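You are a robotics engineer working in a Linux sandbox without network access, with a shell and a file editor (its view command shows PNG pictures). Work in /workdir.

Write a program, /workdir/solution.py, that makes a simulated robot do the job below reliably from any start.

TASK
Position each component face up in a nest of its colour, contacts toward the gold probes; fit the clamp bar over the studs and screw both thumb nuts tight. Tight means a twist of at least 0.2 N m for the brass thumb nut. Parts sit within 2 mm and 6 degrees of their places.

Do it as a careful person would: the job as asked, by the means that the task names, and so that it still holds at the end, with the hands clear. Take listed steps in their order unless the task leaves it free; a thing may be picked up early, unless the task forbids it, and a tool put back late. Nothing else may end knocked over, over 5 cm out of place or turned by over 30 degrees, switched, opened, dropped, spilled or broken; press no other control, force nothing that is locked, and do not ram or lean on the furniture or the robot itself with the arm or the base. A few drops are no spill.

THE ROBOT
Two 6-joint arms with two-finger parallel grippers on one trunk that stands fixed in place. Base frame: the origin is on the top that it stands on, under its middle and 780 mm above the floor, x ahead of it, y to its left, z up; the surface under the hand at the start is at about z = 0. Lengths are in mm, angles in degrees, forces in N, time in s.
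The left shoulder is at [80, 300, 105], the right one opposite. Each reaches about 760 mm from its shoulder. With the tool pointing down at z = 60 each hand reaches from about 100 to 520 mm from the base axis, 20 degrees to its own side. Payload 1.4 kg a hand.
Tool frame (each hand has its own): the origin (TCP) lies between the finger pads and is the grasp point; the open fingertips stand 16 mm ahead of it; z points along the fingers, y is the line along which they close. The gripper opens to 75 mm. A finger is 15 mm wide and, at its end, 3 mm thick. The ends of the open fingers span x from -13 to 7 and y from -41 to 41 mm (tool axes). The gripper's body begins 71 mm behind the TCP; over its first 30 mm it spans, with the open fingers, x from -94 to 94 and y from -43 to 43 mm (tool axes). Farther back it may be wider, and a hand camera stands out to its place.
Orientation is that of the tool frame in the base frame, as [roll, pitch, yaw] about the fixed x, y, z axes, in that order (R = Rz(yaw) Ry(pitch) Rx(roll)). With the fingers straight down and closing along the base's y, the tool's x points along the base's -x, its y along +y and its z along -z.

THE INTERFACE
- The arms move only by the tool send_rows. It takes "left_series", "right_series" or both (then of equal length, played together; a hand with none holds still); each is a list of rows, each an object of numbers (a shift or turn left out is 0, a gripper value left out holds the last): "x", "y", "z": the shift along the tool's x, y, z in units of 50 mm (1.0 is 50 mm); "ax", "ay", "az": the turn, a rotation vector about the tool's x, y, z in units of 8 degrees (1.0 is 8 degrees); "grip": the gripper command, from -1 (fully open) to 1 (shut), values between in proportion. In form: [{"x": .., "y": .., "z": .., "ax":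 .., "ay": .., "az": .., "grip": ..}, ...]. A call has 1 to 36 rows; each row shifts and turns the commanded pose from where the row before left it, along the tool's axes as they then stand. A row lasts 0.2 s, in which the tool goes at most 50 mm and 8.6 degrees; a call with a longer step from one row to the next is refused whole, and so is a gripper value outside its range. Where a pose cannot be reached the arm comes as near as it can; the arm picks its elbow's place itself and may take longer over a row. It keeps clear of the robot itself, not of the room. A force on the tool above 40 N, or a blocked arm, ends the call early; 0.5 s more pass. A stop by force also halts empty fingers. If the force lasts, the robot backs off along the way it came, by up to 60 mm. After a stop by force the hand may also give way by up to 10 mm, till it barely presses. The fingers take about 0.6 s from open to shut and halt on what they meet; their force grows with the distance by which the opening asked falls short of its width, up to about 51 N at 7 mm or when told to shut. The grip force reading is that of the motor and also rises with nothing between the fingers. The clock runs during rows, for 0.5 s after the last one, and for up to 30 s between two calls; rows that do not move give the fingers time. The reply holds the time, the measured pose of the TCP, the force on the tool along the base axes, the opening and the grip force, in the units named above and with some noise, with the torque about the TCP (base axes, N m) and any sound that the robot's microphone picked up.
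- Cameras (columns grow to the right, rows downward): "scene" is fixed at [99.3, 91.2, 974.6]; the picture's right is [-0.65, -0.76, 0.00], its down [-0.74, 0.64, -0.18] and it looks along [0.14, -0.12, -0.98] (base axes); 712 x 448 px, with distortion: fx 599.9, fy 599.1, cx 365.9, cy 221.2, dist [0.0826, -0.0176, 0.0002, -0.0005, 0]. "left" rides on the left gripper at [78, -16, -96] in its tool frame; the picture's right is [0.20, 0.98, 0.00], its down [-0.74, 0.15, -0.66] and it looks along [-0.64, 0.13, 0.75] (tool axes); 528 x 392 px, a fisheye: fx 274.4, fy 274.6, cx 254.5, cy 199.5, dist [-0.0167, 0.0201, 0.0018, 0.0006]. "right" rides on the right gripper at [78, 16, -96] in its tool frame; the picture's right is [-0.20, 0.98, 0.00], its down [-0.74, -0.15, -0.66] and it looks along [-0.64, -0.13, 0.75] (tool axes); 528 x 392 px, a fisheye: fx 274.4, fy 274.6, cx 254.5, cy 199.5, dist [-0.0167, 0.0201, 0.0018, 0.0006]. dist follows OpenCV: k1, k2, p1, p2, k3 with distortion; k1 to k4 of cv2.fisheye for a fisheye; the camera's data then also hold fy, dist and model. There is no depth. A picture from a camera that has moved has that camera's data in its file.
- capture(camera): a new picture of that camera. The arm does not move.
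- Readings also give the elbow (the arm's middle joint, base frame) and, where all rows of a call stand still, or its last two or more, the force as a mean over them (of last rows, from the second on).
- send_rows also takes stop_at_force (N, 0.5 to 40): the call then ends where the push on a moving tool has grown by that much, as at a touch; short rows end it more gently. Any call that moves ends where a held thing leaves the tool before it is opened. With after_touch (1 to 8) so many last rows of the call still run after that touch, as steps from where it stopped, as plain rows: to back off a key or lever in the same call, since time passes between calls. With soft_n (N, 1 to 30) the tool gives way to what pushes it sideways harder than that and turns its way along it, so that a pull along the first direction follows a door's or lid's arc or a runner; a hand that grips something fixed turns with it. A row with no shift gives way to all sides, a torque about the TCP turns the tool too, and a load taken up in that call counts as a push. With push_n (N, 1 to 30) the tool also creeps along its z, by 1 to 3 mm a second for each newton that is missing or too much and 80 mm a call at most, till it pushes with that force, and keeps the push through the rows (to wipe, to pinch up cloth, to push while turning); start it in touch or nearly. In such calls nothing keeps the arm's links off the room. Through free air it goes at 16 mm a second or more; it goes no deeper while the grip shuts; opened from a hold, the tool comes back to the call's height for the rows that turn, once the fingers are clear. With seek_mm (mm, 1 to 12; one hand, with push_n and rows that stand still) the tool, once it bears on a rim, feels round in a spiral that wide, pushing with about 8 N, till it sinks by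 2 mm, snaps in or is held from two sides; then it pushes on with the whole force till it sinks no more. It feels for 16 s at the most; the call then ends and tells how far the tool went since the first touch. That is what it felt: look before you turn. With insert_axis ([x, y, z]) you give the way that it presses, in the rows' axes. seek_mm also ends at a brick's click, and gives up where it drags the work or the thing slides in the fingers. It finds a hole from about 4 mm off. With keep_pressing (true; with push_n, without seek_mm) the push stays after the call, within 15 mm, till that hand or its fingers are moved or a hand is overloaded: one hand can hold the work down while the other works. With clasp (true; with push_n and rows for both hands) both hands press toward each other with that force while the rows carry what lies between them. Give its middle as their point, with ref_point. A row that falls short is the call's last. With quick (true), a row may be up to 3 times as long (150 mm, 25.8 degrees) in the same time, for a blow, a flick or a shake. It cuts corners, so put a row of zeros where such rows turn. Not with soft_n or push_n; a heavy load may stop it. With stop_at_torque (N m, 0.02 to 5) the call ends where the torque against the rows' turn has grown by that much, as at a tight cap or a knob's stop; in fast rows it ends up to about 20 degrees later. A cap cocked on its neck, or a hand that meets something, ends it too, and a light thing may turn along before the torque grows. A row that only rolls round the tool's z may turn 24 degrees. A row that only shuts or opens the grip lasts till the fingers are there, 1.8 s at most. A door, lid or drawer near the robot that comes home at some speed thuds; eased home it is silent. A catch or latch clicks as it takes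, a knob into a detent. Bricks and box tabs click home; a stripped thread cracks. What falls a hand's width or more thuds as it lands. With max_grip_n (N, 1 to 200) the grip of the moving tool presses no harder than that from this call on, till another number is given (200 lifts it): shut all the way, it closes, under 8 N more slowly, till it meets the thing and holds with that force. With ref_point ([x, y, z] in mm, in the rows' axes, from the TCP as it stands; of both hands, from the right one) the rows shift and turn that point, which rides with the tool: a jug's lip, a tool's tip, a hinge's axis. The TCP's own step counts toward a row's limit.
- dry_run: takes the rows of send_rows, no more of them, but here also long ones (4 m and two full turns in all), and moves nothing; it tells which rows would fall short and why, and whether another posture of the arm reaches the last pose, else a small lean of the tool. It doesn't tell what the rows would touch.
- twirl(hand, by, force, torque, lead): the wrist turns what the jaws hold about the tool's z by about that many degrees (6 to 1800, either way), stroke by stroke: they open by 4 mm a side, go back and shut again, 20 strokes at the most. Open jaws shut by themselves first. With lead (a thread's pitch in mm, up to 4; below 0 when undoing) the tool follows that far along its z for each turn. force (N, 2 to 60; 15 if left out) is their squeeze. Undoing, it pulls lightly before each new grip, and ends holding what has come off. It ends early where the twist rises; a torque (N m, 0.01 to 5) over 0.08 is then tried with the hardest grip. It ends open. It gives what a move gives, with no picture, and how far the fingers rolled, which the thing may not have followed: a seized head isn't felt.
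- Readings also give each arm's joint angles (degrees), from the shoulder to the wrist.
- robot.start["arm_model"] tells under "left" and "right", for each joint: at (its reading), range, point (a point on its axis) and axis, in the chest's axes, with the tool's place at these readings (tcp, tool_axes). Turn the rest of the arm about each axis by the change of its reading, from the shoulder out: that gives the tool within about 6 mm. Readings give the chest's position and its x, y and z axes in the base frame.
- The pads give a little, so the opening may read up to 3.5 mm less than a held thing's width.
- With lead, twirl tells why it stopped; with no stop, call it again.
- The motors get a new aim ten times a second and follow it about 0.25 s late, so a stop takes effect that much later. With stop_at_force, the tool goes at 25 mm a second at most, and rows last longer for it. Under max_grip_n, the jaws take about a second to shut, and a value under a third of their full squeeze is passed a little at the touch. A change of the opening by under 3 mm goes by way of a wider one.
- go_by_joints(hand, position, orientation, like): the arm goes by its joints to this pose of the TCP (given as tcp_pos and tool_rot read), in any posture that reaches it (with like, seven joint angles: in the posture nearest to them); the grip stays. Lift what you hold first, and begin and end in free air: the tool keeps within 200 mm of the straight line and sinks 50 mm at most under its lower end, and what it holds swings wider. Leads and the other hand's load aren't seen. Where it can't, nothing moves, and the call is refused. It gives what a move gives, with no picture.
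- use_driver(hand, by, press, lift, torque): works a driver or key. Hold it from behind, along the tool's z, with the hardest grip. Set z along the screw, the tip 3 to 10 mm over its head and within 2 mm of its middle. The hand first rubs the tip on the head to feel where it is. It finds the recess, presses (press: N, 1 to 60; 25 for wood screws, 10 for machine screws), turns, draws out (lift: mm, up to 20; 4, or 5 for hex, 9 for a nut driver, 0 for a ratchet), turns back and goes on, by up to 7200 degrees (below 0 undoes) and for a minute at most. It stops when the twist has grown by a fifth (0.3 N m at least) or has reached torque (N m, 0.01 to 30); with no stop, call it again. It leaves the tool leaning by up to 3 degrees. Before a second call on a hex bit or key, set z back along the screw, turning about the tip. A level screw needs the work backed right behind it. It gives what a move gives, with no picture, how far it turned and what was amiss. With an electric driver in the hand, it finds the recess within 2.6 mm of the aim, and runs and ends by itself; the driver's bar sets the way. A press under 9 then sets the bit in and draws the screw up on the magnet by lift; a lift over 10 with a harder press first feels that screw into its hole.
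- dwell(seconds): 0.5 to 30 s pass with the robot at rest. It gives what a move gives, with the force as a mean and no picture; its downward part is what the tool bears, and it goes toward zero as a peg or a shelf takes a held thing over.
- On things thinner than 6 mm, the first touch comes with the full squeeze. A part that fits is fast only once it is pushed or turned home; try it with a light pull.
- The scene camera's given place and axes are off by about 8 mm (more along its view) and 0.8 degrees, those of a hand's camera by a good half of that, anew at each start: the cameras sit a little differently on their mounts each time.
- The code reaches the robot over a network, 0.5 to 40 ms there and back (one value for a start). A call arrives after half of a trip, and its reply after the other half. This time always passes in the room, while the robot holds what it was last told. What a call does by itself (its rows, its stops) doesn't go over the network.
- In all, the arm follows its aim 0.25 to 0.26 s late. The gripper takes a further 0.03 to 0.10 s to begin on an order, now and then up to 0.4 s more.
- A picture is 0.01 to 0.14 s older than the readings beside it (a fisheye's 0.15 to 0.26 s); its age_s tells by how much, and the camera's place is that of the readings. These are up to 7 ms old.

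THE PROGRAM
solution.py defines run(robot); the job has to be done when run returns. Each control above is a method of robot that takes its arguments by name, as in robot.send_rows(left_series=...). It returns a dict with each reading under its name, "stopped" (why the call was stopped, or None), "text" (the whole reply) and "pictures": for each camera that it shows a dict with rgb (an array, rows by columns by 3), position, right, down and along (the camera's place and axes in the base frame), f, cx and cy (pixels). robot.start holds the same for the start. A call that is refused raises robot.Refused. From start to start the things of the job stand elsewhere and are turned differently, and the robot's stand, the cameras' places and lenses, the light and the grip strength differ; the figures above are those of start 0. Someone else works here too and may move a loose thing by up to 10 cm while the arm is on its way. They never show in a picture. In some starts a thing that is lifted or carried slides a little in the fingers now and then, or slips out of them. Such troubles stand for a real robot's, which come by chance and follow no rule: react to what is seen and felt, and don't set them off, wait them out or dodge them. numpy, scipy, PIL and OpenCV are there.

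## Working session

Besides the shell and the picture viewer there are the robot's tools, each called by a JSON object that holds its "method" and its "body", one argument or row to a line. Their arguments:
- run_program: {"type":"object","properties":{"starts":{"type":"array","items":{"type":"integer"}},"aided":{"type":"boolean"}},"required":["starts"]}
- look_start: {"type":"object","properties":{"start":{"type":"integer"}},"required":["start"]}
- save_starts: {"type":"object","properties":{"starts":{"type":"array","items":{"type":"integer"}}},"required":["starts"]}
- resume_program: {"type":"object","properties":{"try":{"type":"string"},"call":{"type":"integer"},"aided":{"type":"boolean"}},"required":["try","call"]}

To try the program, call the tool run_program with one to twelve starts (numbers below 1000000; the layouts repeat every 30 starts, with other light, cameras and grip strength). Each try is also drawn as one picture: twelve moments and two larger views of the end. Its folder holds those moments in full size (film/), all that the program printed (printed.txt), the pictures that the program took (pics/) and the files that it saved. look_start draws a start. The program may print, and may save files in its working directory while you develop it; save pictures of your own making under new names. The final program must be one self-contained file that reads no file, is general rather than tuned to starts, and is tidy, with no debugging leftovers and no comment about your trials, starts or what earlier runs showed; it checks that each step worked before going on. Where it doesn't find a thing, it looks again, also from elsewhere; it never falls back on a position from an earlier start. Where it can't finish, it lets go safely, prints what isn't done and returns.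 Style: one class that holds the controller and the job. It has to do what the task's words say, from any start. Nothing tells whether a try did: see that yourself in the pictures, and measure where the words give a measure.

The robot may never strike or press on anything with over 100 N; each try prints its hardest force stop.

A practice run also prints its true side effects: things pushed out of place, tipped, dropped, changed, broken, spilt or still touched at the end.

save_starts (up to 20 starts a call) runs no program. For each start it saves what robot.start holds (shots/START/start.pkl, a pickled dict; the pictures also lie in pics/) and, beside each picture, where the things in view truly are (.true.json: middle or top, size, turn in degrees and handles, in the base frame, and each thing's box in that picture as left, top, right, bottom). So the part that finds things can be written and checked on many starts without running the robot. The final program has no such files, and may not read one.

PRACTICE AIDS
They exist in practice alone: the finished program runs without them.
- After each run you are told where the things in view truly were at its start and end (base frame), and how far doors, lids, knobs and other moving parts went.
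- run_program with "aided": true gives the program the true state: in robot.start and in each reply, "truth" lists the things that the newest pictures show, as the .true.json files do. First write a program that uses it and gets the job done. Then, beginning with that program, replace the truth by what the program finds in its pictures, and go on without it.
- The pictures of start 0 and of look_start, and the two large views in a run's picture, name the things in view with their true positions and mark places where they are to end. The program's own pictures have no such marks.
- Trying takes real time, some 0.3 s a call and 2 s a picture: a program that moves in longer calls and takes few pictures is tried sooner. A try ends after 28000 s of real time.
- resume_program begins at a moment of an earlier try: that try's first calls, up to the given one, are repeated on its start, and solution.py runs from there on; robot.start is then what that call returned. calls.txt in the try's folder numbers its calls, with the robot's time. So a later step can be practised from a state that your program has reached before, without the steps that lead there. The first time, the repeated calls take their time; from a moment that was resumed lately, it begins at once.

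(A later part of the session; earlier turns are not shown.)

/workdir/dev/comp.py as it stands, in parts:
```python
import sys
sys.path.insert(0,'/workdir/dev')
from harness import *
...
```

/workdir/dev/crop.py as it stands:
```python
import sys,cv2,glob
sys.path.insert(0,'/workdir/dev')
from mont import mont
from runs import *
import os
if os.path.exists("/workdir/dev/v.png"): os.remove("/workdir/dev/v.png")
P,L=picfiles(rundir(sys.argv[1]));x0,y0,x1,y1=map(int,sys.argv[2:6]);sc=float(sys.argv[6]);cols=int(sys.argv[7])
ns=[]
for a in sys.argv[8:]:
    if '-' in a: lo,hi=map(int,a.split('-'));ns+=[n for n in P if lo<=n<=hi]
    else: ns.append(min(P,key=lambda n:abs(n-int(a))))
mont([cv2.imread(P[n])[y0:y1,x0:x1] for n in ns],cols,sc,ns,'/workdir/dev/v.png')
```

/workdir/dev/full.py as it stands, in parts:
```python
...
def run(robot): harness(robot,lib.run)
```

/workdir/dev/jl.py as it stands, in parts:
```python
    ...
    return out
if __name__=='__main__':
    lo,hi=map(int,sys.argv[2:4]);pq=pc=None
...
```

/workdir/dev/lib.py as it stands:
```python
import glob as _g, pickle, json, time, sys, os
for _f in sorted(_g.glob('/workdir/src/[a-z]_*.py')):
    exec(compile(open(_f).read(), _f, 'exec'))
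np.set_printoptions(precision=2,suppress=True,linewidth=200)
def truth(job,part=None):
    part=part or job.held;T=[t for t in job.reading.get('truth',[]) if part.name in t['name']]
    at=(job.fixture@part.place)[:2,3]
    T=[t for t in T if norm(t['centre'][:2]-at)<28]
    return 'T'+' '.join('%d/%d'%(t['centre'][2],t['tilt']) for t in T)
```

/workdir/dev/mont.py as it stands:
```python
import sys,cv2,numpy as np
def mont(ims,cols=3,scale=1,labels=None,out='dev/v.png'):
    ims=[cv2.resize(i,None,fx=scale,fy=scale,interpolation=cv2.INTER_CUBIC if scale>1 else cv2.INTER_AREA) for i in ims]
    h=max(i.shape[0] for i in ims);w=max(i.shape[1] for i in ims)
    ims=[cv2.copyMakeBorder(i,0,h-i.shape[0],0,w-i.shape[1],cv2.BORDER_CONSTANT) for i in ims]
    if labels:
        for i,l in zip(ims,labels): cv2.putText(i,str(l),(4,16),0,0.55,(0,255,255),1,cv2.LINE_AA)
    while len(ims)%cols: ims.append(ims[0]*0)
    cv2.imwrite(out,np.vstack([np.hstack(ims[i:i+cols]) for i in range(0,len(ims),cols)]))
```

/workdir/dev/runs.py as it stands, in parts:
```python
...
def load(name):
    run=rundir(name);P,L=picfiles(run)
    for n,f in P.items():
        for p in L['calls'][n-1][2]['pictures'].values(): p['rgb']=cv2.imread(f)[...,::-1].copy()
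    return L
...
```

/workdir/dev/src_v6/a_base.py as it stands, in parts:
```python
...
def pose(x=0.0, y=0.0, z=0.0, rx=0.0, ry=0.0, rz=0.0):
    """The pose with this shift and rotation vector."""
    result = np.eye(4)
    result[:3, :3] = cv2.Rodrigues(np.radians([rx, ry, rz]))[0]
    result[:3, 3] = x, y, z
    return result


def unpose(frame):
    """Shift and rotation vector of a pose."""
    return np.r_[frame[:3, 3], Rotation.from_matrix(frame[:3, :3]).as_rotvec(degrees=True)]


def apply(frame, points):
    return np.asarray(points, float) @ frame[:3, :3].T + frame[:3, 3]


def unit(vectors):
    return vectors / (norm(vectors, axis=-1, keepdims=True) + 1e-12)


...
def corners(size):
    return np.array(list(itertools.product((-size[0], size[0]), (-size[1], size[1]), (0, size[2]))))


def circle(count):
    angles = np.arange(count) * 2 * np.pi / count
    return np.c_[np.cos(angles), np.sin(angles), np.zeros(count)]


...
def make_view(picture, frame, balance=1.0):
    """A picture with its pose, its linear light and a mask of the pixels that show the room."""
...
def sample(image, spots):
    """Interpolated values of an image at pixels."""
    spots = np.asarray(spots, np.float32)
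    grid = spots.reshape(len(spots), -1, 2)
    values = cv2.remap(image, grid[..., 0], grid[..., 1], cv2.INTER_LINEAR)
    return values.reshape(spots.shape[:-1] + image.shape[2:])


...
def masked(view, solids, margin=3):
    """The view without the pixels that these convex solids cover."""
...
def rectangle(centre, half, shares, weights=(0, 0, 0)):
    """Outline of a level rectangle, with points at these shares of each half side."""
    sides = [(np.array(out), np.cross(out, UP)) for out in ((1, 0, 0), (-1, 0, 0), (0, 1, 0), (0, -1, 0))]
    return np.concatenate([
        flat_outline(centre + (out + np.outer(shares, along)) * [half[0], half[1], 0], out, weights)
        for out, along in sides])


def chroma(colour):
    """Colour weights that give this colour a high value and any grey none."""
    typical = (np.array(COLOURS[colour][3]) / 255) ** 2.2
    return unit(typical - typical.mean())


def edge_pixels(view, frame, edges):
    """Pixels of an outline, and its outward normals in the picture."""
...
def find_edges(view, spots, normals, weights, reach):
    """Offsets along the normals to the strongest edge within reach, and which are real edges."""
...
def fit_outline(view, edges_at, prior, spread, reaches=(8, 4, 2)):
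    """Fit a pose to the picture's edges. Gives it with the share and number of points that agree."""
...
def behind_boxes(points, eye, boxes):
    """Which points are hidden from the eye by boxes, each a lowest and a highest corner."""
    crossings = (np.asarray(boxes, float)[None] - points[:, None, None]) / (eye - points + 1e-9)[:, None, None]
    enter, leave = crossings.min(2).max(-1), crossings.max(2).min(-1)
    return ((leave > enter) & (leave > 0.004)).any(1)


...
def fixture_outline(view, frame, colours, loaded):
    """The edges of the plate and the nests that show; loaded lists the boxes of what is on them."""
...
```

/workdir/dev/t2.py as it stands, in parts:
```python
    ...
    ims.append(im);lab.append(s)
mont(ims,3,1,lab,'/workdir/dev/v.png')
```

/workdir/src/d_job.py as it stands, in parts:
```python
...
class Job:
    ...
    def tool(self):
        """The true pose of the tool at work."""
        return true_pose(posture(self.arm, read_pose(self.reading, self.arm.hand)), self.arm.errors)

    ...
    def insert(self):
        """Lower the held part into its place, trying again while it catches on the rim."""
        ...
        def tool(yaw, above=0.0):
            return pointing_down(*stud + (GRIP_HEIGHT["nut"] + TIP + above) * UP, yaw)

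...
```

```bash
cd /workdir && cp -r src dev/src_v7 && cat > dev/replay.py <<'EOF'
import sys
sys.path.insert(0,'/workdir/dev')
import lib,runs,copy,pickle
from lib import *
class End(BaseException): pass
class Replay:
    class Refused(Exception): pass
    def __init__(s,name):
        L=runs.load(name);s.start=L['start'];s.calls=L['calls'];s.n=0
    def __getattr__(s,name):
        def f(**kw):
            if s.n>=len(s.calls): raise End('end')
            m,k,r=s.calls[s.n]
            if m!=name: raise End(f'diverged at {s.n}: {m} vs {name}')
            s.n+=1
            if isinstance(r,tuple): raise s.Refused(r[1])
            return r
        return f
def replay(name,verbose=False):
    r=Replay(name);lib.log=(lambda *a,**k:print(r.n,*a)) if verbose else (lambda *a,**k:None);lib.mark=lambda *a:None
    j=Job(r)
    try: j.run()
    except End as e: print(name,e)
    return j
if __name__=='__main__':
    orig=Job.seen_fixture
    for name in sys.argv[1:]:
        out=[]
        def hook(self,view):
            v=view
            if self.held: v=masked(view,[apply(self.tool()@self.held.in_hand,corners(SIZE[self.held.kind]))])
            out.append(dict(run=name,n=self.robot.n,lens=v.lens,pose=v.pose,free=v.free,balance=self.arm.balance,fixture=self.fixture,colours=self.colours,
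                 loaded=[np.sort(apply(p.place,corners(SIZE[p.kind])),0)[[0,-1]] for p in self.fitted],held=self.held and self.held.kind))
            return orig(self,view)
        Job.seen_fixture=hook
        replay(name);print(name,len(out));pickle.dump(out,open(f'/tmp/fx_{name}.pkl','wb'))
EOF
(python3 dev/replay.py 030_start7 030_start8 030_start0 > /tmp/a.txt 2>&1 &  python3 dev/replay.py 030_start1 030_start4 030_start9 > /tmp/b.txt 2>&1; wait); cat /tmp/a.txt /tmp/b.txt
```

```text
seating a blue component: the fixture is not where it was
seating a blue component: the fixture is not where it was
seating a blue component: the fixture is not where it was
seating a blue component: the fixture is not where it was
seating a blue component: the fixture is not where it was
seating a blue component: the fixture is not where it was
Not done: seating a blue component, seating a blue component, seating a yellow component, seating a yellow component, seating a red component, checking the components, fitting the clamp bar, tightening a thumb nut, tightening a thumb nut.
030_start7 30
seating a yellow component: there is no room to put it down
seating a red component: there is no room to put it down
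Done.
030_start8 101
seating a red component: it is no longer where it was seen
Done.
030_start0 95
tightening a thumb nut: the thumb nut does not sit in its place
tightening a thumb nut: it is no longer where it was seen
tightening a thumb nut: it lies where no hand can take it
tightening a thumb nut: the hand did not get to it
tightening a thumb nut: it is no longer where it was seen
tightening a thumb nut: it lies where no hand can take it
Not done: tightening a thumb nut, tightening a thumb nut.
030_start1 76
seating a red component: it does not lie flat
fitting the clamp bar: it is not in the fingers
tightening a thumb nut: it was lost from view
Done.
030_start4 122
seating a red component: there is no room to put it down
Done.
030_start9 107
```

```bash
cd /workdir && cat > dev/fx.py <<'EOF'
import sys,glob
sys.path.insert(0,'/workdir/dev')
from lib import *
from mont import mont
def cases():
    out=[]
    for f in sorted(glob.glob('/tmp/fx_*.pkl')): out+=pickle.load(open(f,'rb'))
    for c in out:
        c['view']=make_view(c['lens'],c['pose'],c['balance']);c['view'].free=c['free']
    return out
def fit(c,spread=[1.5,1.5,1.5,.5,.5,.5],reaches=(7,4,2)):
    v=c['view'];return fit_outline(v,lambda f:fixture_outline(v,f,c['colours'],c['loaded']),c['fixture'],spread,reaches)
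def draw(c,found,sc=2):
    v=c['view'];e=fixture_outline(v,found,c['colours'],c['loaded']);s,n=edge_pixels(v,found,e);sh=sample(v.free,s)>0
    e,s,n=e[sh],s[sh],n[sh];o,real=find_edges(v,s,n,e[:,3],2)
    im=cv2.resize(np.ascontiguousarray(c['lens']['rgb'][...,::-1]),None,fx=sc,fy=sc,interpolation=cv2.INTER_CUBIC)
    for p,oo,r in zip(s,o,real): cv2.circle(im,tuple(np.round((p+.5)*sc-.5).astype(int)),1,(0,255,0) if r and abs(oo)<.9 else (0,0,255) if r else (255,0,255),-1)
    return im
if __name__=='__main__':
    C=cases();R=[fit(c) for c in C]
    sh=np.array([r[1] for r in R]);print(np.percentile(sh,[0,1,5,10,25,50]))
    D=np.array([unpose(inv(c['fixture'])@r[0]) for c,r in zip(C,R)]);print(D.std(0),np.abs(D).max(0))
    order=np.argsort(sh);seen=set();ims=[]
    for i in order[:25]:
        c=C[i];print(c['run'],c['n'],c['held'],len(c['loaded']),D[i],round(sh[i],2),R[i][2])
        if (c['run'],len(c['loaded'])) not in seen and len(ims)<4: seen.add((c['run'],len(c['loaded'])));ims.append(draw(c,R[i][0],1.7))
    mont(ims,2,1,None,'/workdir/dev/v.png')
EOF
python3 dev/fx.py
```

```text
[0.36 0.46 0.72 0.79 0.93 0.97]
[1.01 1.3  1.15 0.26 0.24 0.17] [3.98 4.52 3.86 1.2  0.87 1.4 ]
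030_start8 43 component 0 [ 0.01 -1.12  1.4   0.03  0.4  -0.14] 0.36 100
030_start9 686 None 9 [-0.61  0.03 -2.05  0.61  0.43 -0.09] 0.36 27
030_start8 622 None 8 [ 0.38  2.32 -0.09 -0.69 -0.56  0.18] 0.44 34
030_start8 590 None 8 [-0.05  2.07  0.21 -0.33 -0.48  0.02] 0.45 40
030_start8 564 None 8 [-0.35  1.77  0.21 -0.87 -0.44  0.07] 0.46 41
030_start9 603 nut 8 [-2.04  3.53  0.89  0.71 -0.13 -0.11] 0.46 54
030_start8 585 None 8 [-0.51  2.06  1.26  0.32 -0.42  0.13] 0.47 40
030_start8 601 None 8 [-0.17  1.43  0.8  -0.84 -0.38  0.22] 0.48 42
030_start8 334 component 5 [-0.24  1.68 -0.22  0.54  0.08  1.4 ] 0.49 86
030_start8 611 None 8 [-0.47  1.99  1.28 -0.09 -0.37  0.47] 0.53 39
030_start7 249 component 1 [ 1.08 -0.7   0.25  0.45 -0.07 -0.12] 0.54 106
030_start7 170 component 1 [ 0.63 -0.61 -0.08  0.67 -0.03  0.01] 0.54 108
030_start7 293 component 1 [ 0.39 -0.65  0.15  0.9  -0.03  0.08] 0.55 104
030_start7 212 component 1 [ 0.59 -0.33  0.21  0.71 -0.02 -0.03] 0.56 114
030_start7 91 component 1 [ 0.81 -0.43  0.4   0.97 -0.11  0.03] 0.57 114
030_start7 132 component 1 [ 0.65 -0.56  0.25  0.61  0.   -0.06] 0.57 115
030_start7 244 component 1 [-0.05  0.56  0.23  0.48  0.03 -0.03] 0.6 129
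030_start7 287 component 1 [ 0.89 -0.34  0.25  1.2  -0.05  0.04] 0.6 122
030_start8 575 None 8 [-0.71  2.38  1.85  0.61 -0.27  0.08] 0.61 55
030_start7 282 component 1 [0.51 0.24 0.43 0.97 0.02 0.08] 0.65 140
030_start8 276 component 4 [ 0.31 -0.5   0.51 -0.27  0.4  -0.08] 0.68 107
030_start9 676 None 9 [-0.    3.62 -1.19  0.31  0.15 -0.27] 0.69 51
030_start8 270 component 4 [-0.46 -0.59  1.72 -0.46  0.37 -0.09] 0.71 121
030_start8 92 component 1 [ 0.98 -1.46  0.47 -0.27  0.32 -0.1 ] 0.71 138
030_start8 96 component 1 [ 0.4  -1.83  0.13 -0.28  0.26  0.03] 0.72 136
```

View /workdir/dev/v.png

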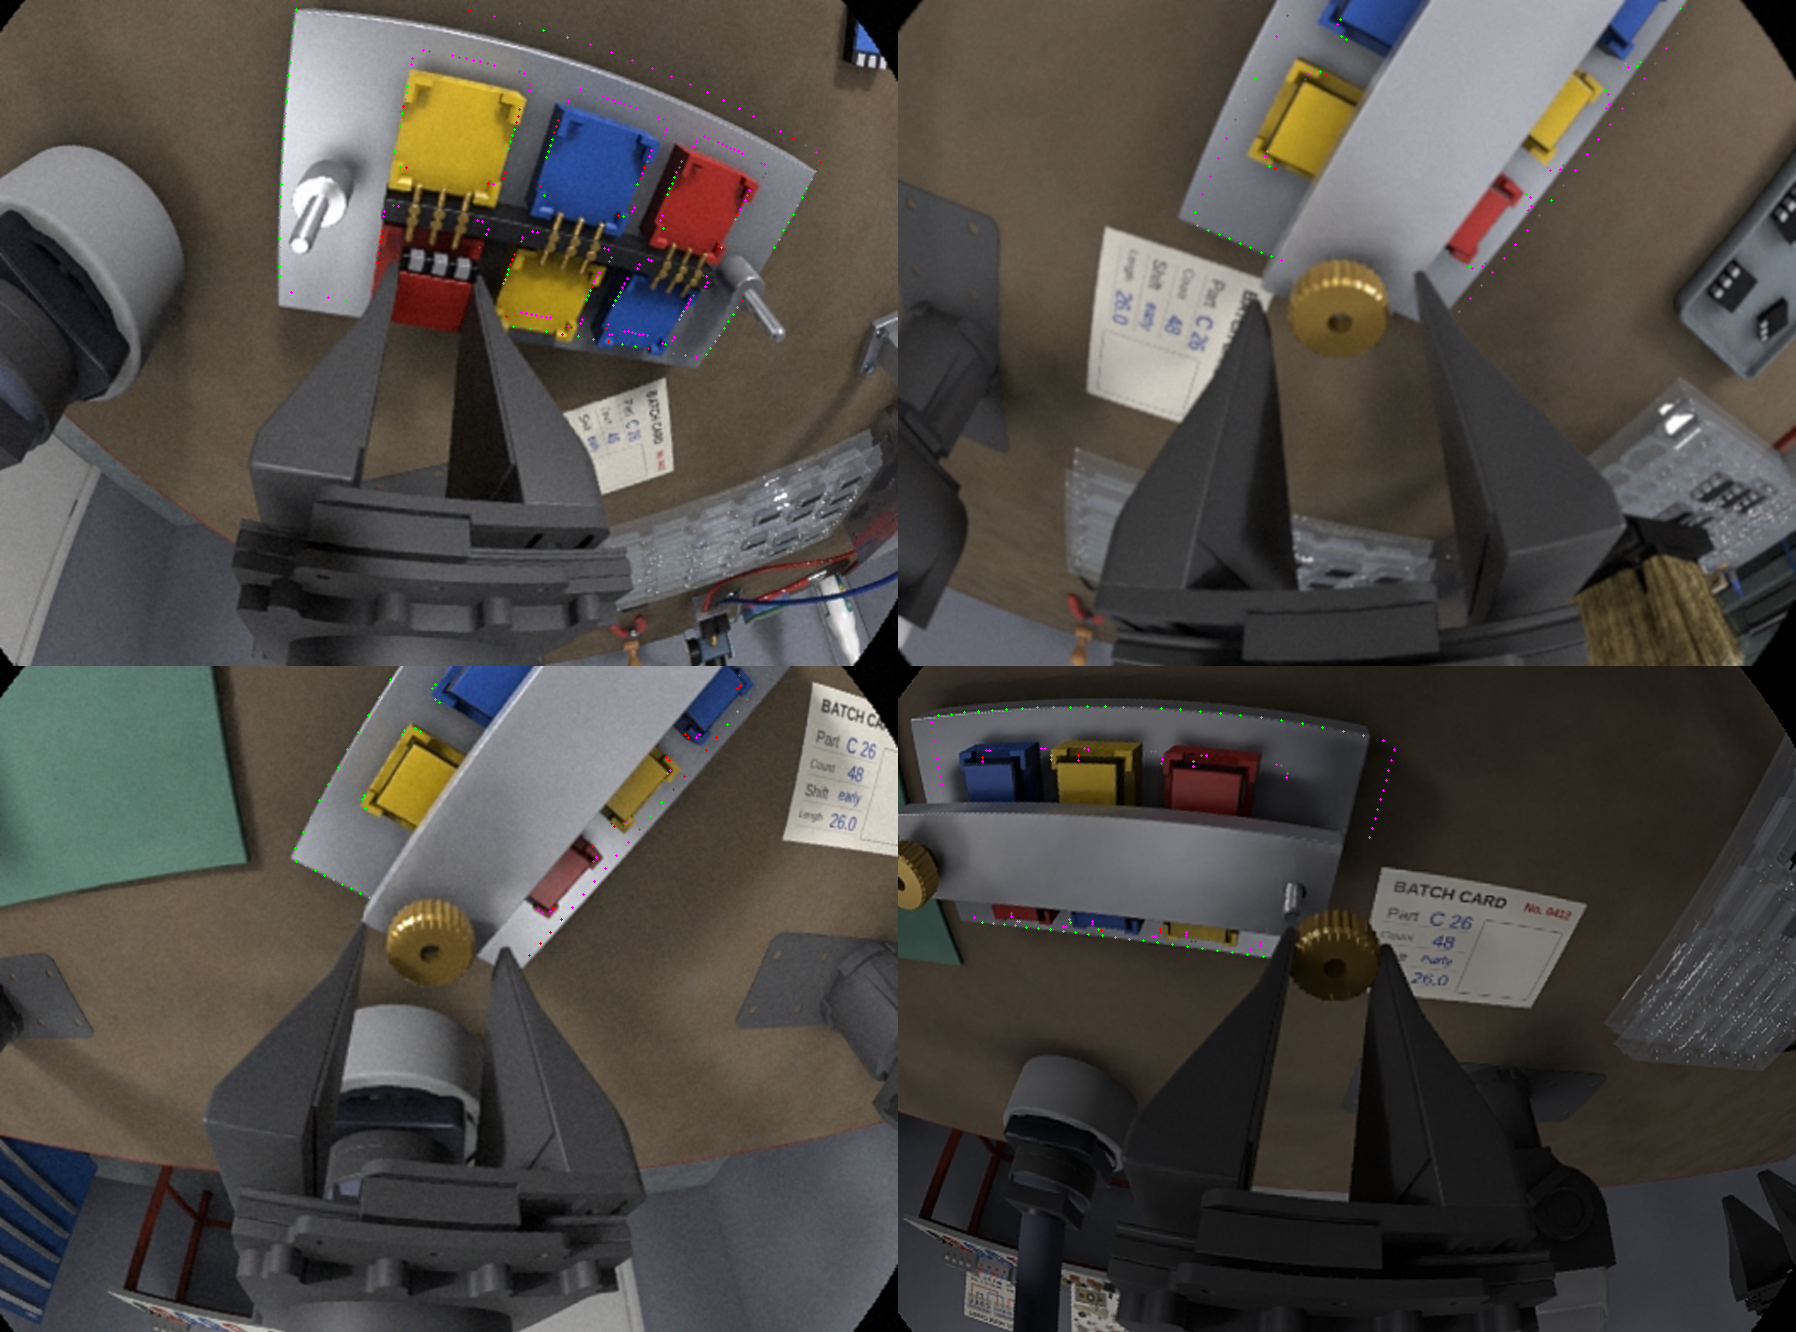

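```bash
cd /workdir && dev/lg 030_start8 18 60 "cand\|settle\|plan" | head -60; echo; dev/lg 030_start9 520 700 | grep -E "fixture|wide|twist|FIT|errors|yaws" | cut -c1-120
```

```text
[23 29] mount [  82.42  -17.27 -108.86  -34.72  -27.9    74.83] 0.9153846153846154
[23 29]  cal [ 6.38  9.55 -2.37  4.04  1.88 -0.32] 0.974025974025974 300
[23 29]  cal [ 4.23  8.26  2.11  3.82  2.17 -0.45] 0.9961089494163424 256
[23 29]  cal [ 1.69 13.51 -0.43  4.17  2.1  -0.61] 1.0 321
[23 29]  cal [ 3.79 14.24  6.53  5.37  1.09 -1.6 ] 0.8731884057971014 241
[23 29]  cal [ 5.48 14.42 -2.76  4.98  1.35 -0.74] 0.9169435215946844 276
[23 29]  cal [ 4.75 17.38 -0.43  6.04  1.76 -1.21] 0.776595744680851 219
[23 29]  cal [ 8.08 11.73  2.41  7.06  1.67 -0.45] 0.71484375 183
[23 29]  cal [ 9.48 14.94 -1.87  5.22  1.88 -0.1 ] 0.7604166666666666 219
[23 29] errors left 7 [ -1.61 -20.64  -0.27  -0.    -0.03   0.15  -1.62   0.44   1.15   2.15   2.45  -1.1    0.     0.03  -0.    -0.16   0.09   0.15  
[23 29] CHECKPOINT cal
[25 36]   lookout [170.9   72.78   2.1 ] left
[28 36]   chosen ('l', 0, 0, 0, 0, 34, 0.22, (34, 0.14), 20, 13)
[31 39]   pick 1 [169.42  73.68   2.76   0.94  -0.16  -7.69] 0.96
[33 41]   pick 1 [168.89  73.78   2.     0.16  -0.42  -7.88] 0.95
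[35 42]   pick 1 [168.5   73.16   0.5   -0.28  -1.42  -8.68] 0.95
[37 44]   width 23.4 22.7
[40 50]    in hand [-0.14  0.03  1.14  0.25 -0.47 -0.64] 0.859 0.859 23.4
[40 50]    fixture [-0.59  4.48  1.21  0.14  0.23 -0.39] 0.93 277
[40 50]   AIM 0
[43 53]    in hand [-0.26 -0.03  0.52  0.18 -0.45 -0.47] 0.891 0.891 23.4
[43 53]    wide 0.36 0.86
[43 53]    fixture [ 0.09  5.13  1.56  0.21  0.41 -0.09] 0.86 244
[43 53]     felt [3.04 3.43 2.16] [0.2, -1.4, 3.8] T32/1
[43 53]     held [-0.01  0.06 -0.62]
[45 54]    in hand [ 0.55  0.13 -0.77  0.17 -0.58 -0.5 ] 0.895 0.895 23.4
[45 54]    fixture [ 0.19 -0.44  2.59  0.17  0.45 -0.03] 0.88 244
[47 56]    in hand [ 0.39  0.09 -0.43  0.17 -0.55 -0.49] 0.89 0.89 23.4
[47 56]    fixture [-0.66 -0.79  2.7   0.24  0.44  0.04] 0.87 246
[51 59]    in hand [ 0.1   0.   -0.15  0.24 -0.1  -0.52] 0.887 0.887 23.4
[51 59]    fixture [-0.91 -1.73  1.75  0.08  0.41  0.26] 0.82 227
[51 59]     at [ 0.34 -0.58  2.1 ] [0.5, 0.4, 2.0] T31/1
[51 59]   JIGGLE
[53 62]    in hand [ 0.37 -0.03 -0.42 -0.12 -0.79 -0.07] 0.878 0.878 23.0
[53 62]    wide 0.79 0.8
[53 62]    fixture [-1.31 -1.89  1.75  0.05  0.41  0.35] 0.79 224
[53 62]     at [-0.13 -0.02  0.79] [0.0, -0.2, 2.7] T30/1
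[56 67]    SYNC [-1.55  0.51 -3.61 -0.1  -0.2  -0.  ]
[60 71]    fixture [-0.12 -0.37  1.79  0.12  0.34 -0.01] 0.82 249
[60 71]   touch [ 0.83 -0.06  6.41] [0.3, -2.0, 3.7] T29/0

[520 580]    fixture [-0.11 -1.98  1.56 -0.08  0.48  0.15] 0.93 93
[525 594]    fixture [ 0.35 -2.03  1.5  -0.2   0.47  0.14] 0.94 92
[530 609]    fixture [ 0.09 -1.77  1.54 -0.18  0.47  0.14] 0.95 91
[535 623]    fixture [ 0.07 -1.56  1.28 -0.01  0.53  0.09] 0.95 95
[540 638]    fixture [ 0.02 -1.24  1.58 -0.11  0.56  0.03] 0.97 97
[545 653]    fixture [-0.23 -1.61  1.54 -0.2   0.57  0.08] 0.93 93
[550 668]    fixture [-0.44 -0.8   1.57 -0.11  0.5  -0.03] 0.93 93
[555 683]    fixture [ 0.62 -2.28  1.51 -0.08  0.49  0.12] 0.94 88
[560 698]    fixture [ 0.8  -2.7   1.5   0.01  0.58  0.16] 0.96 93
[565 713]    fixture [ 0.52 -2.35  1.48 -0.04  0.48  0.13] 0.93 91
[575 730]   twist [0.0, 0.12, 0.22, 0.23, 0.41, 0.32, 0.42, 0.44]
[577 731]    fixture [-0.04  0.83  0.08  0.11  0.06  0.02] 0.98 104
[577 731] FIT thumb nut
[599 754]    fixture [-3.98 -3.99  1.95 -0.33  0.3  -0.21] 0.92 103
[601 755]    wide 0.79 0.96
[601 755]    fixture [-4.92 -2.6   2.84 -0.28  1.16  0.28] 0.96 114
[603 756]    wide 0.46 0.98
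[603 756]    fixture [ 7.58  2.61  2.84 -0.13  0.09 -0.03] 0.98 123
[607 760]    fixture [ 0.02  0.61  1.7   0.09 -0.04 -0.16] 0.96 112
[609 764]    fixture [-0.91  1.59  1.1   0.03  0.19  0.03] 0.96 108
[611 767]    fixture [-1.1   2.07  1.58  0.11  0.25 -0.07] 0.97 110
[614 770]    fixture [-2.68  0.63  3.76 -0.43  0.5  -0.25] 0.92 108
[642 780]   yaws right [ 96. -96.]
[646 789]    fixture [ 0.58  3.23 -0.27  0.21  0.14 -0.28] 1.0 114
[651 798]    fixture [-0.22  3.44 -1.68  0.35  0.51 -0.11] 1.0 75
[656 813]    wide 0.73 1.0
[656 813]    fixture [ 0.29  3.8  -1.79  0.27  0.47 -0.04] 1.0 73
[661 827]    fixture [-0.04  3.69 -1.76  0.35  0.46 -0.1 ] 1.0 73
[666 842]    fixture [ 0.26  3.67 -1.33  0.34  0.2  -0.17] 0.81 59
[671 856]    fixture [-0.31  3.6  -1.37  0.33  0.48 -0.19] 0.99 73
[676 870]    wide 0.69 1.0
[676 870]    fixture [-0.09  3.74 -1.72  0.34  0.47 -0.15] 1.0 74
[681 885]    fixture [ 0.03  3.78 -1.54  0.34  0.42 -0.14] 0.88 63
[686 899]    wide 0.36 0.99
[686 899]    fixture [-0.51  4.79 -1.88  0.53  0.55 -0.04] 0.99 73
[691 913]    wide 0.78 1.0
[691 913]    fixture [-0.13  3.79 -1.67  0.38  0.49 -0.19] 1.0 74
[696 928]    fixture [-0.2   3.42 -1.6   0.36  0.45 -0.22] 0.81 60
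```

```bash
cd /workdir && cat > dev/t30.py <<'EOF'
from fx import *
import runs
C=[c for c in cases()]
L=pickle.load(open('/workdir/runs/030_start9/log.pkl','rb'))
for n in range(596,616):
    m,kw,r=L['calls'][n-1]
    if isinstance(r,dict) and 'right_tcp_pos' in r: print(n,m,r['time'],r['right_tcp_pos'],r['right_joint angles'],r['right_ft_force'],len(kw.get('right_series',[])),[p.get('age_s') for p in r.get('pictures',{}).values()])
F0=None
for c in C:
    if c['run']=='030_start9' and 595<c['n']<650:
        F0=c['fixture'] if F0 is None else F0
        f,s,k=fit(c,[8,8,3,1,1,4],(14,8,4,2));print(c['n'],unpose(inv(F0)@f),s,k,f[:3,3])
EOF
cd dev && python3 t30.py
```

```text
596 send_rows 750.6 [112.7, -489.3, 127.6] [-74.4, -4.4, 0.0, 108.8, 78.3, 90.0, -0.3] [-0.2, -0.6, -0.5] 0 []
597 go_by_joints 751.4 [112.7, -489.3, 127.6] [-74.4, -4.4, 0.0, 108.8, 78.3, 90.0, -0.3] [0.2, -0.3, 0.3] 0 []
598 send_rows 753.7 [112.6, -489.3, 127.6] [-74.4, -4.4, 0.0, 108.8, 78.3, 90.0, -0.3] [0.0, 1.5, 0.4] 0 []
600 send_rows 754.9 [112.7, -489.3, 127.6] [-74.3, -4.4, 0.0, 108.8, 78.3, 90.0, -0.3] [0.9, 0.4, -0.4] 0 []
602 send_rows 756.0 [112.7, -489.3, 127.6] [-74.4, -4.4, 0.0, 108.8, 78.3, 90.0, -0.3] [1.1, 0.0, -0.8] 0 []
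604 send_rows 757.3 [112.7, -489.3, 127.6] [-74.4, -4.4, 0.0, 108.8, 78.3, 90.0, -0.3] [-0.3, -0.6, 0.1] 0 []
605 send_rows 758.2 [112.7, -489.3, 127.6] [-74.4, -4.4, 0.0, 108.8, 78.3, 90.0, -0.3] [-0.5, 0.7, 0.7] 0 []
606 send_rows 759.8 [112.7, -489.3, 127.6] [-74.4, -4.4, 0.0, 108.8, 78.3, 90.0, -0.3] [-0.7, 0.2, -0.5] 0 []
608 send_rows 763.5 [112.7, -489.3, 127.6] [-74.4, -4.4, 0.0, 108.8, 78.3, 90.0, -0.3] [-0.4, 0.2, -0.2] 0 []
610 send_rows 767.2 [112.7, -489.3, 127.6] [-74.4, -4.4, 0.0, 108.8, 78.3, 90.0, -0.3] [-0.7, -0.6, 0.3] 0 []
612 send_rows 768.4 [112.7, -489.3, 127.6] [-74.3, -4.4, 0.0, 108.8, 78.3, 90.0, -0.3] [-0.5, 0.7, 1.1] 0 []
613 send_rows 769.8 [112.7, -489.3, 127.6] [-74.4, -4.4, 0.0, 108.8, 78.3, 90.0, -0.3] [-0.2, -0.2, 0.3] 0 []
615 go_by_joints 771.6 [112.7, -489.3, 127.6] [-74.4, -4.4, 0.0, 108.8, 78.3, 90.0, -0.3] [-0.7, 0.4, -0.1] 0 []
599 [-4.05 -4.05  2.07 -0.4   0.36 -0.19] 0.9375 105 [238.31 -56.72   2.07]
601 [-8.92 -6.58  2.84 -0.28  1.16  0.07] 0.957983193277311 114 [240.74 -61.63   2.84]
603 [-1.34 -3.96  2.84 -0.13  0.09  0.03] 0.984 123 [238.27 -54.     2.84]
607 [-1.31 -3.34  1.72  0.1  -0.04 -0.14] 0.9658119658119658 113 [237.66 -53.96   1.72]
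609 [-2.26 -2.36  1.13  0.05  0.22  0.06] 0.9821428571428571 110 [236.67 -54.89   1.13]
611 [-2.44 -1.88  1.6   0.11  0.27 -0.04] 0.9734513274336283 110 [236.18 -55.06   1.6 ]
614 [-4.05 -3.35  3.83 -0.44  0.54 -0.22] 0.9401709401709402 110 [237.61 -56.7    3.83]
646 [-0.72 -0.7  -0.31  0.28  0.12 -0.25] 1.0 114 [235.03 -53.32  -0.31]
```

```bash
cd /workdir/dev && sed -i "s/right_/left_/g; s/if isinstance(r,dict) and 'left_tcp_pos' in r: print/if m=='capture': print(n,'cap',r['pictures']['left']['age_s'],r['pictures']['left']['position'],r.get('time'),list(r))\n    if isinstance(r,dict) and 'left_tcp_pos' in r: print/" t30.py && python3 t30.py | head -20; python3 crop.py 030_start9 0 0 528 392 1 3 599 601 603
```

```text
596 send_rows 750.6 [349.7, -35.4, 103.5] [54.5, 32.2, 0.0, 68.3, 73.5, 89.1, -94.6] [-1.2, 1.0, -1.4] 6 []
597 go_by_joints 751.4 [349.9, -35.3, 103.2] [54.5, 32.2, 0.0, 68.3, 73.4, 89.1, -94.6] [0.3, -1.0, -0.2] 0 []
598 send_rows 753.7 [208.8, -166.2, 110.7] [77.0, 44.6, 0.0, 46.3, 82.6, 89.1, -102.3] [-2.3, 7.5, -4.2] 9 []
599 cap 0.223 [ 285.9 -138.   205.5] None ['stopped', 'text', 'taken', 'truth', 'pictures']
600 send_rows 754.9 [214.3, -180.8, 104.8] [75.1, 49.7, 0.0, 38.0, 85.4, 84.3, -104.7] [-2.9, 7.1, -4.1] 2 []
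601 cap 0.251 [ 298.7 -152.2  193.2] None ['stopped', 'text', 'taken', 'truth', 'pictures']
602 send_rows 756.0 [214.2, -180.9, 102.9] [75.2, 50.0, 0.0, 37.9, 85.4, 84.4, -104.7] [0.1, -0.7, -0.2] 2 []
603 cap 0.242 [ 298.3 -151.6  191.1] None ['stopped', 'text', 'taken', 'truth', 'pictures']
604 send_rows 757.3 [212.2, -171.7, 98.6] [74.7, 48.6, 0.0, 41.1, 85.3, 83.2, -105.1] [-2.3, 7.8, -4.1] 2 []
605 send_rows 758.2 [213.9, -171.3, 98.7] [74.5, 48.6, 0.0, 41.2, 85.3, 83.2, -105.1] [-1.6, 1.9, -0.9] 2 []
606 send_rows 759.8 [214.1, -171.4, 98.2] [74.5, 47.8, 0.0, 42.8, 84.1, 83.3, -105.0] [-1.9, 4.2, 0.7] 5 []
607 cap 0.242 [ 299.9 -143.6  184.7] None ['stopped', 'text', 'taken', 'truth', 'pictures']
608 send_rows 763.5 [213.5, -166.2, 97.9] [74.7, 46.4, 0.0, 45.3, 83.4, 84.0, -105.2] [-1.0, 2.7, 2.0] 15 []
609 cap 0.252 [ 298.8 -139.5  185.5] None ['stopped', 'text', 'taken', 'truth', 'pictures']
610 send_rows 767.2 [214.6, -169.6, 90.5] [74.9, 48.4, 0.0, 43.4, 83.9, 84.6, -105.0] [1.1, -2.2, 1.8] 15 []
611 cap 0.242 [ 299.4 -144.   179.4] None ['stopped', 'text', 'taken', 'truth', 'pictures']
612 send_rows 768.4 [212.2, -165.9, 87.6] [74.9, 48.4, 0.0, 43.9, 84.5, 84.1, -104.5] [1.4, -6.0, 1.9] 2 []
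613 send_rows 769.8 [210.9, -166.5, 105.3] [75.2, 46.0, 0.0, 44.3, 84.2, 84.6, -104.3] [0.3, -3.8, 1.4] 4 []
614 cap 0.227 [ 295.2 -138.6  193.8] None ['stopped', 'text', 'taken', 'truth', 'pictures']
615 go_by_joints 771.6 [211.0, -165.7, 103.6] [75.1, 46.1, 0.0, 44.6, 84.1, 84.5, -104.3] [-0.3, 2.0, -1.7] 0 []
```

View /workdir/dev/v.png

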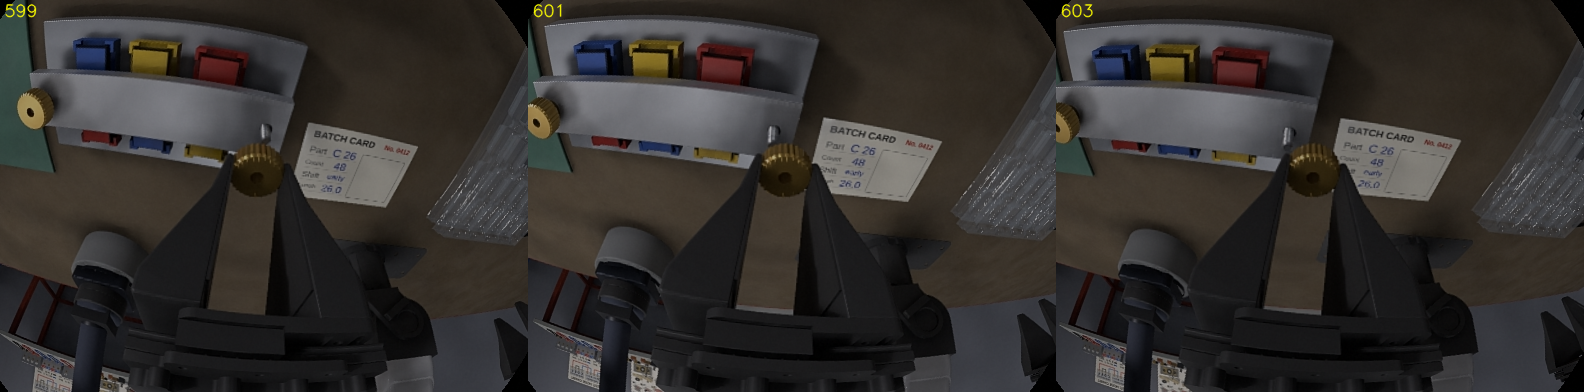

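```bash
cd /workdir && grep -h "errors" runs/030_start*/out.txt | sed -E 's/\[ *-?[0-9. -]{100,}\]//' ; grep -h " cal " runs/030_start*/out.txt | awk '{printf "%.2f ", $(NF-1)} NR%8==0 {print ""}'; cat > dev/t31.py <<'EOF'
from fx import *
C=cases();ims=[]
for run,n in (('030_start8',53),('030_start8',276),('030_start7',91),('030_start8',622)):
    c=[c for c in C if c['run']==run and c['n']==n][0]
    f,s,k=fit(c,[8,8,3,1,1,4],(14,8,4,2));print(run,n,unpose(inv(c['fixture'])@f),s,k)
    ims.append(draw(c,f,1.9)[:540])
mont(ims,2,1,None,'/workdir/dev/v.png')
EOF
cd dev && python3 t31.py
```

```text
[22 29] errors left 8  [1.42 0.67 1.51 0.28 0.22 0.18]
[303 330] errors right 8  [0.88 0.95 0.62 0.33 0.18 0.42]
[22 30] errors left 8  [1.96 1.07 3.65 1.35 0.17 0.26]
[633 649] errors right 8  [0.7  0.87 0.51 0.19 0.43 0.42]
[22 29] errors left 8  [2.71 1.36 1.82 0.21 0.27 0.31]
[105 123] errors right 8  [0.97 1.01 0.84 0.32 0.16 0.25]
[23 29] errors left 7  [2.78 0.36 0.92 0.27 0.62 0.24]
[23 29] errors left 7  [1.4  1.96 2.39 1.   1.05 0.47]
[391 467] errors right 8  [1.04 0.89 1.48 0.31 0.34 0.43]
[24 30] errors left 6  [2.19 0.7  0.28 0.4  0.18 0.32]
[174 202] errors right 8  [0.37 1.05 0.83 0.46 0.16 0.45]
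1.00 0.99 0.98 0.92 0.98 0.99 0.86 0.95 
0.94 0.94 0.98 0.93 1.00 0.97 0.98 0.96 
0.96 0.89 0.96 0.92 0.95 0.95 0.75 0.89 
0.91 0.97 0.98 0.92 1.00 0.95 0.94 0.96 
0.95 0.91 0.90 0.92 0.97 0.98 0.89 0.92 
0.98 0.98 0.99 0.92 0.96 0.95 0.90 0.96 
0.97 0.93 0.99 0.99 0.97 0.98 0.69 0.91 
0.97 1.00 1.00 0.87 0.92 0.78 0.71 0.76 
0.99 0.99 0.96 0.87 0.96 0.98 1.00 0.99 
1.00 0.94 0.96 0.39 0.97 0.97 0.52 0.93 
0.97 0.99 1.00 0.98 0.99 1.00 0.96 0.97 
030_start8 53 [-1.32 -2.01  1.79  0.15  0.44  0.34] 0.8028673835125448 224
030_start8 276 [ 0.26 -1.2   0.78  0.03  0.22  0.22] 0.8301886792452831 132
030_start7 91 [ 0.77 -0.11  0.65  1.57 -0.07  0.13] 0.6336633663366337 128
030_start8 622 [-0.6   2.91  4.19 -0.29  1.06 -0.2 ] 0.9113924050632911 72
```

View /workdir/dev/v.png

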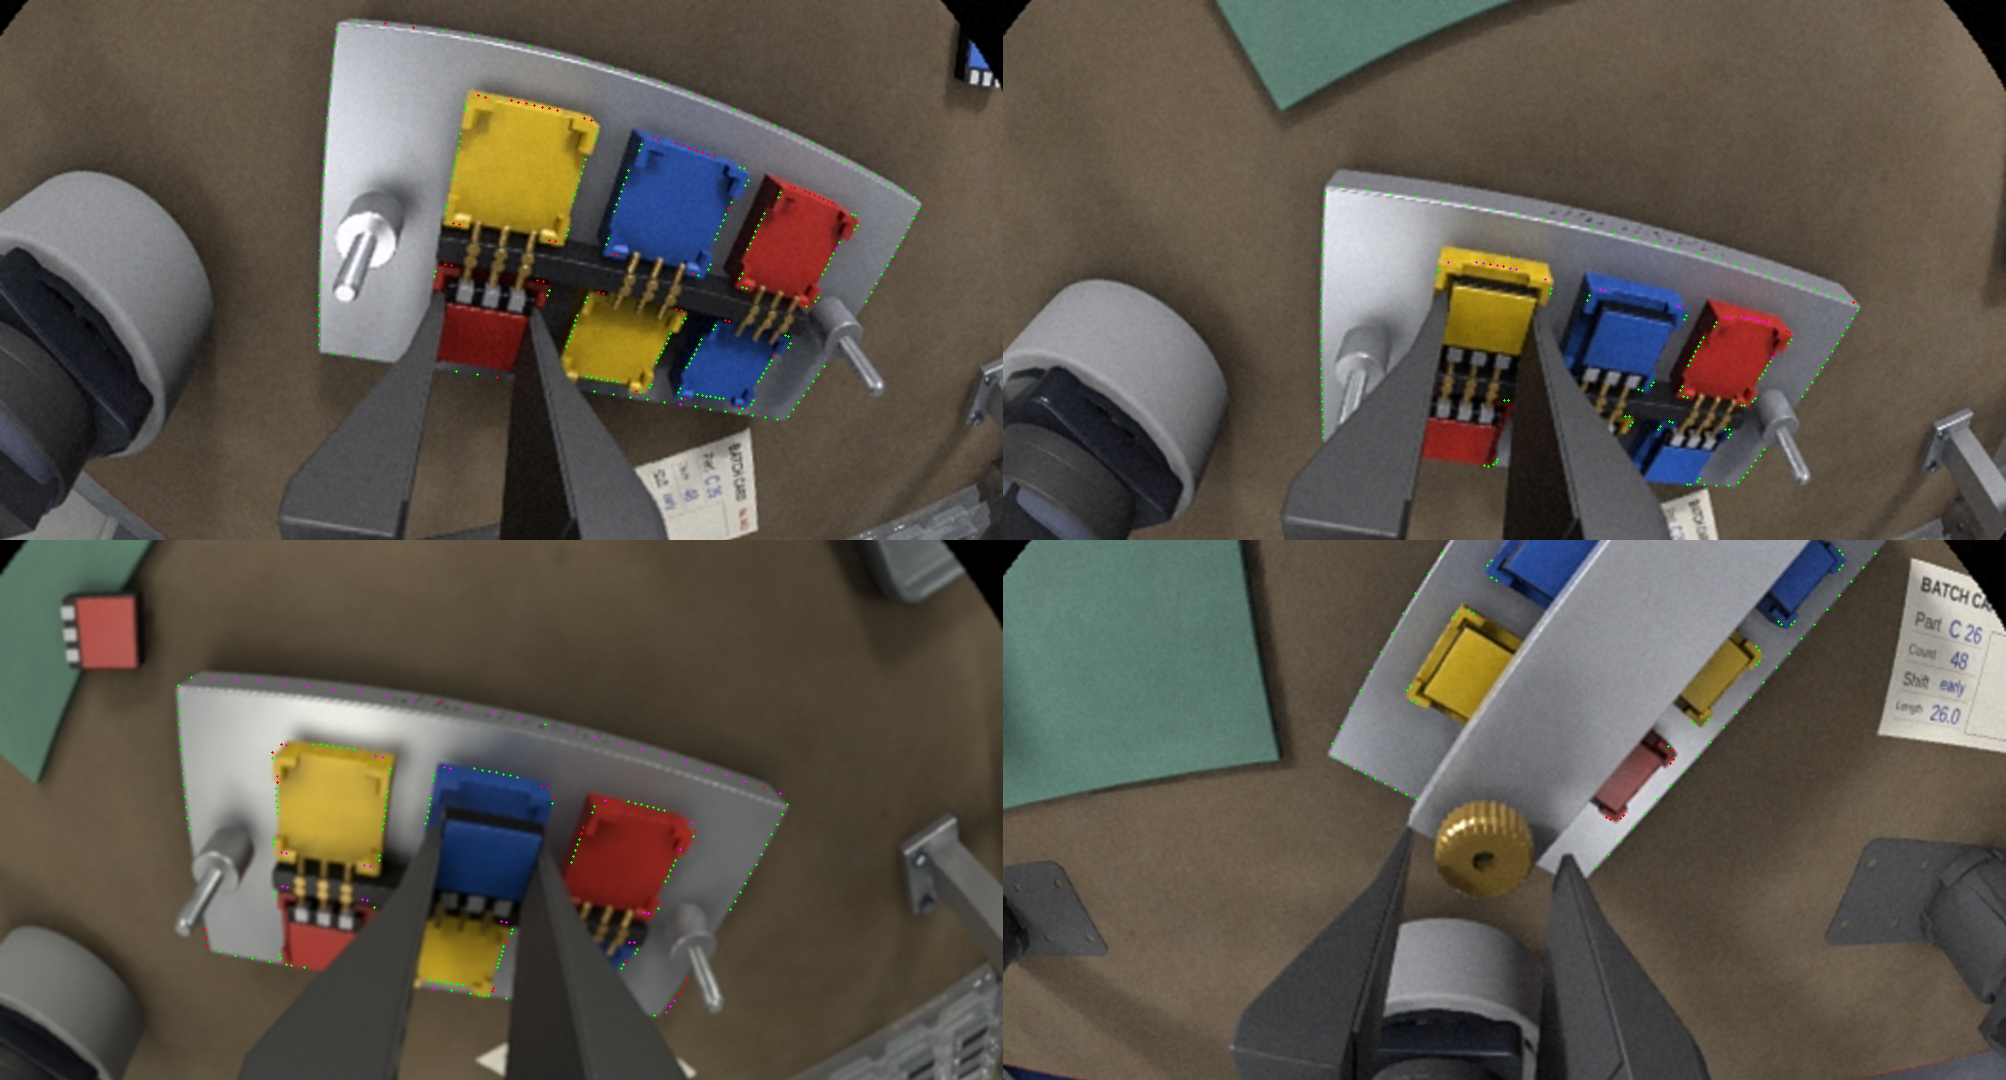

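```bash
cd /workdir/dev && cat > t32.py <<'EOF'
from fx import *
import lib
def grey_of(colour):
    t=unit((np.array(COLOURS[colour][3])/255)**2.2);g=np.ones(3)
    return -unit(g-(g@t)*t)
def make(foot=True,thin=12,ntop=99):
    def fixture_outline(view, frame, colours, loaded):
        eye = apply(inv(frame), view.pose[:3, 3])
        def facing(e): return ((eye-e[:,0])*e[:,2]).sum(1)/(eye[2]-e[:,0,2])
        pl=rectangle(PLATE[2] * UP, PLATE, np.linspace(-0.95, 0.95, 26))
        h=facing(pl)*PLATE[2]*2
        pieces = [pl[(h<0.7)|(h>thin)]]
        boxes = [box(0, 0, 0, (60, 4, 29))] + list(loaded)
        for side in (-1, 1):
            boxes += [box(side * STUD_X, 0, 0, (9, 9, COLLAR_TOP + 1)), box(side * STUD_X, 0, 0, (5, 5, STUD_TOP))]
        for (x, y), colour in zip(NESTS, colours):
            boxes += [box(x, y, 0, (*NEST, NEST_FLOOR)), box(x, 0, 27, (9, 10, 4))]
            tops=[rectangle((x, y, GUIDE_TOP), NEST + 0.2, (-0.85, -0.75, 0.75, 0.85), chroma(colour))]
            if all(norm(np.mean(each, 0)[:2] - (x, y)) > 1 for each in loaded):
                tops.append(rectangle((x, y, NEST_FLOOR), NEST, np.linspace(-0.36, 0.36, 7), chroma(colour)))
            tops=np.concatenate(tops)
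            if foot is not None: tops=tops[facing(tops)<0.02]
            pieces.append(tops)
            if foot:
                ft=rectangle((x,y,PLATE[2]),NEST,np.linspace(-.8,.8,9),grey_of(colour));pieces.append(ft[facing(ft)>0.02])
        edges = np.concatenate(pieces)
        return edges[~behind_boxes(edges[:, 0] + 0.05 * edges[:, 2], eye, boxes)]
    return fixture_outline
import fx
if __name__=='__main__':
  C=cases()
  for name,fo in (('old',lib.fixture_outline),('dropplate',make(None)),('nofoot',make(False)),('foot',make(True)),('foot,plate kept',make(True,0)),('foot,all dropped',make(True,99))):
    fx.fixture_outline=fo
    R=[]
    for c in C:
        a=fit(c)
        if a[1]<0.8:
            b=fit(c,[8,8,3,1,1,4],(14,8,4,2))
            if b[1]>a[1]+.1:a=b
        R.append(a)
    sh=np.array([r[1] for r in R]);k=np.array([r[2] for r in R])
    D=np.array([unpose(inv(c['fixture'])@r[0]) for c,r in zip(C,R)])
    print(name,np.percentile(sh,[0,1,5,10,25,50]),np.percentile(k,[0,5,50]),D.std(0))
EOF
python3 t32.py
```

```text
old [0.54 0.58 0.79 0.83 0.93 0.97] [ 54.  65. 157.] [1.07 1.36 1.25 0.26 0.26 0.21]
dropplate [0.6  0.71 0.78 0.83 0.92 0.97] [ 37.  59. 141.] [1.08 1.33 1.25 0.3  0.26 0.22]
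nofoot [0.79 0.83 0.88 0.92 0.95 0.98] [ 22.  51. 105.] [1.08 1.36 1.19 0.29 0.28 0.2 ]
foot [0.66 0.75 0.79 0.83 0.89 0.94] [ 51.  65. 156.] [1.08 1.34 1.24 0.3  0.26 0.2 ]
foot,plate kept [0.7  0.78 0.81 0.84 0.89 0.94] [ 57.   68.5 166. ] [1.07 1.37 1.26 0.27 0.25 0.2 ]
foot,all dropped [0.66 0.75 0.82 0.86 0.9  0.94] [ 39.  56. 146.] [1.08 1.35 1.25 0.27 0.25 0.2 ]
```

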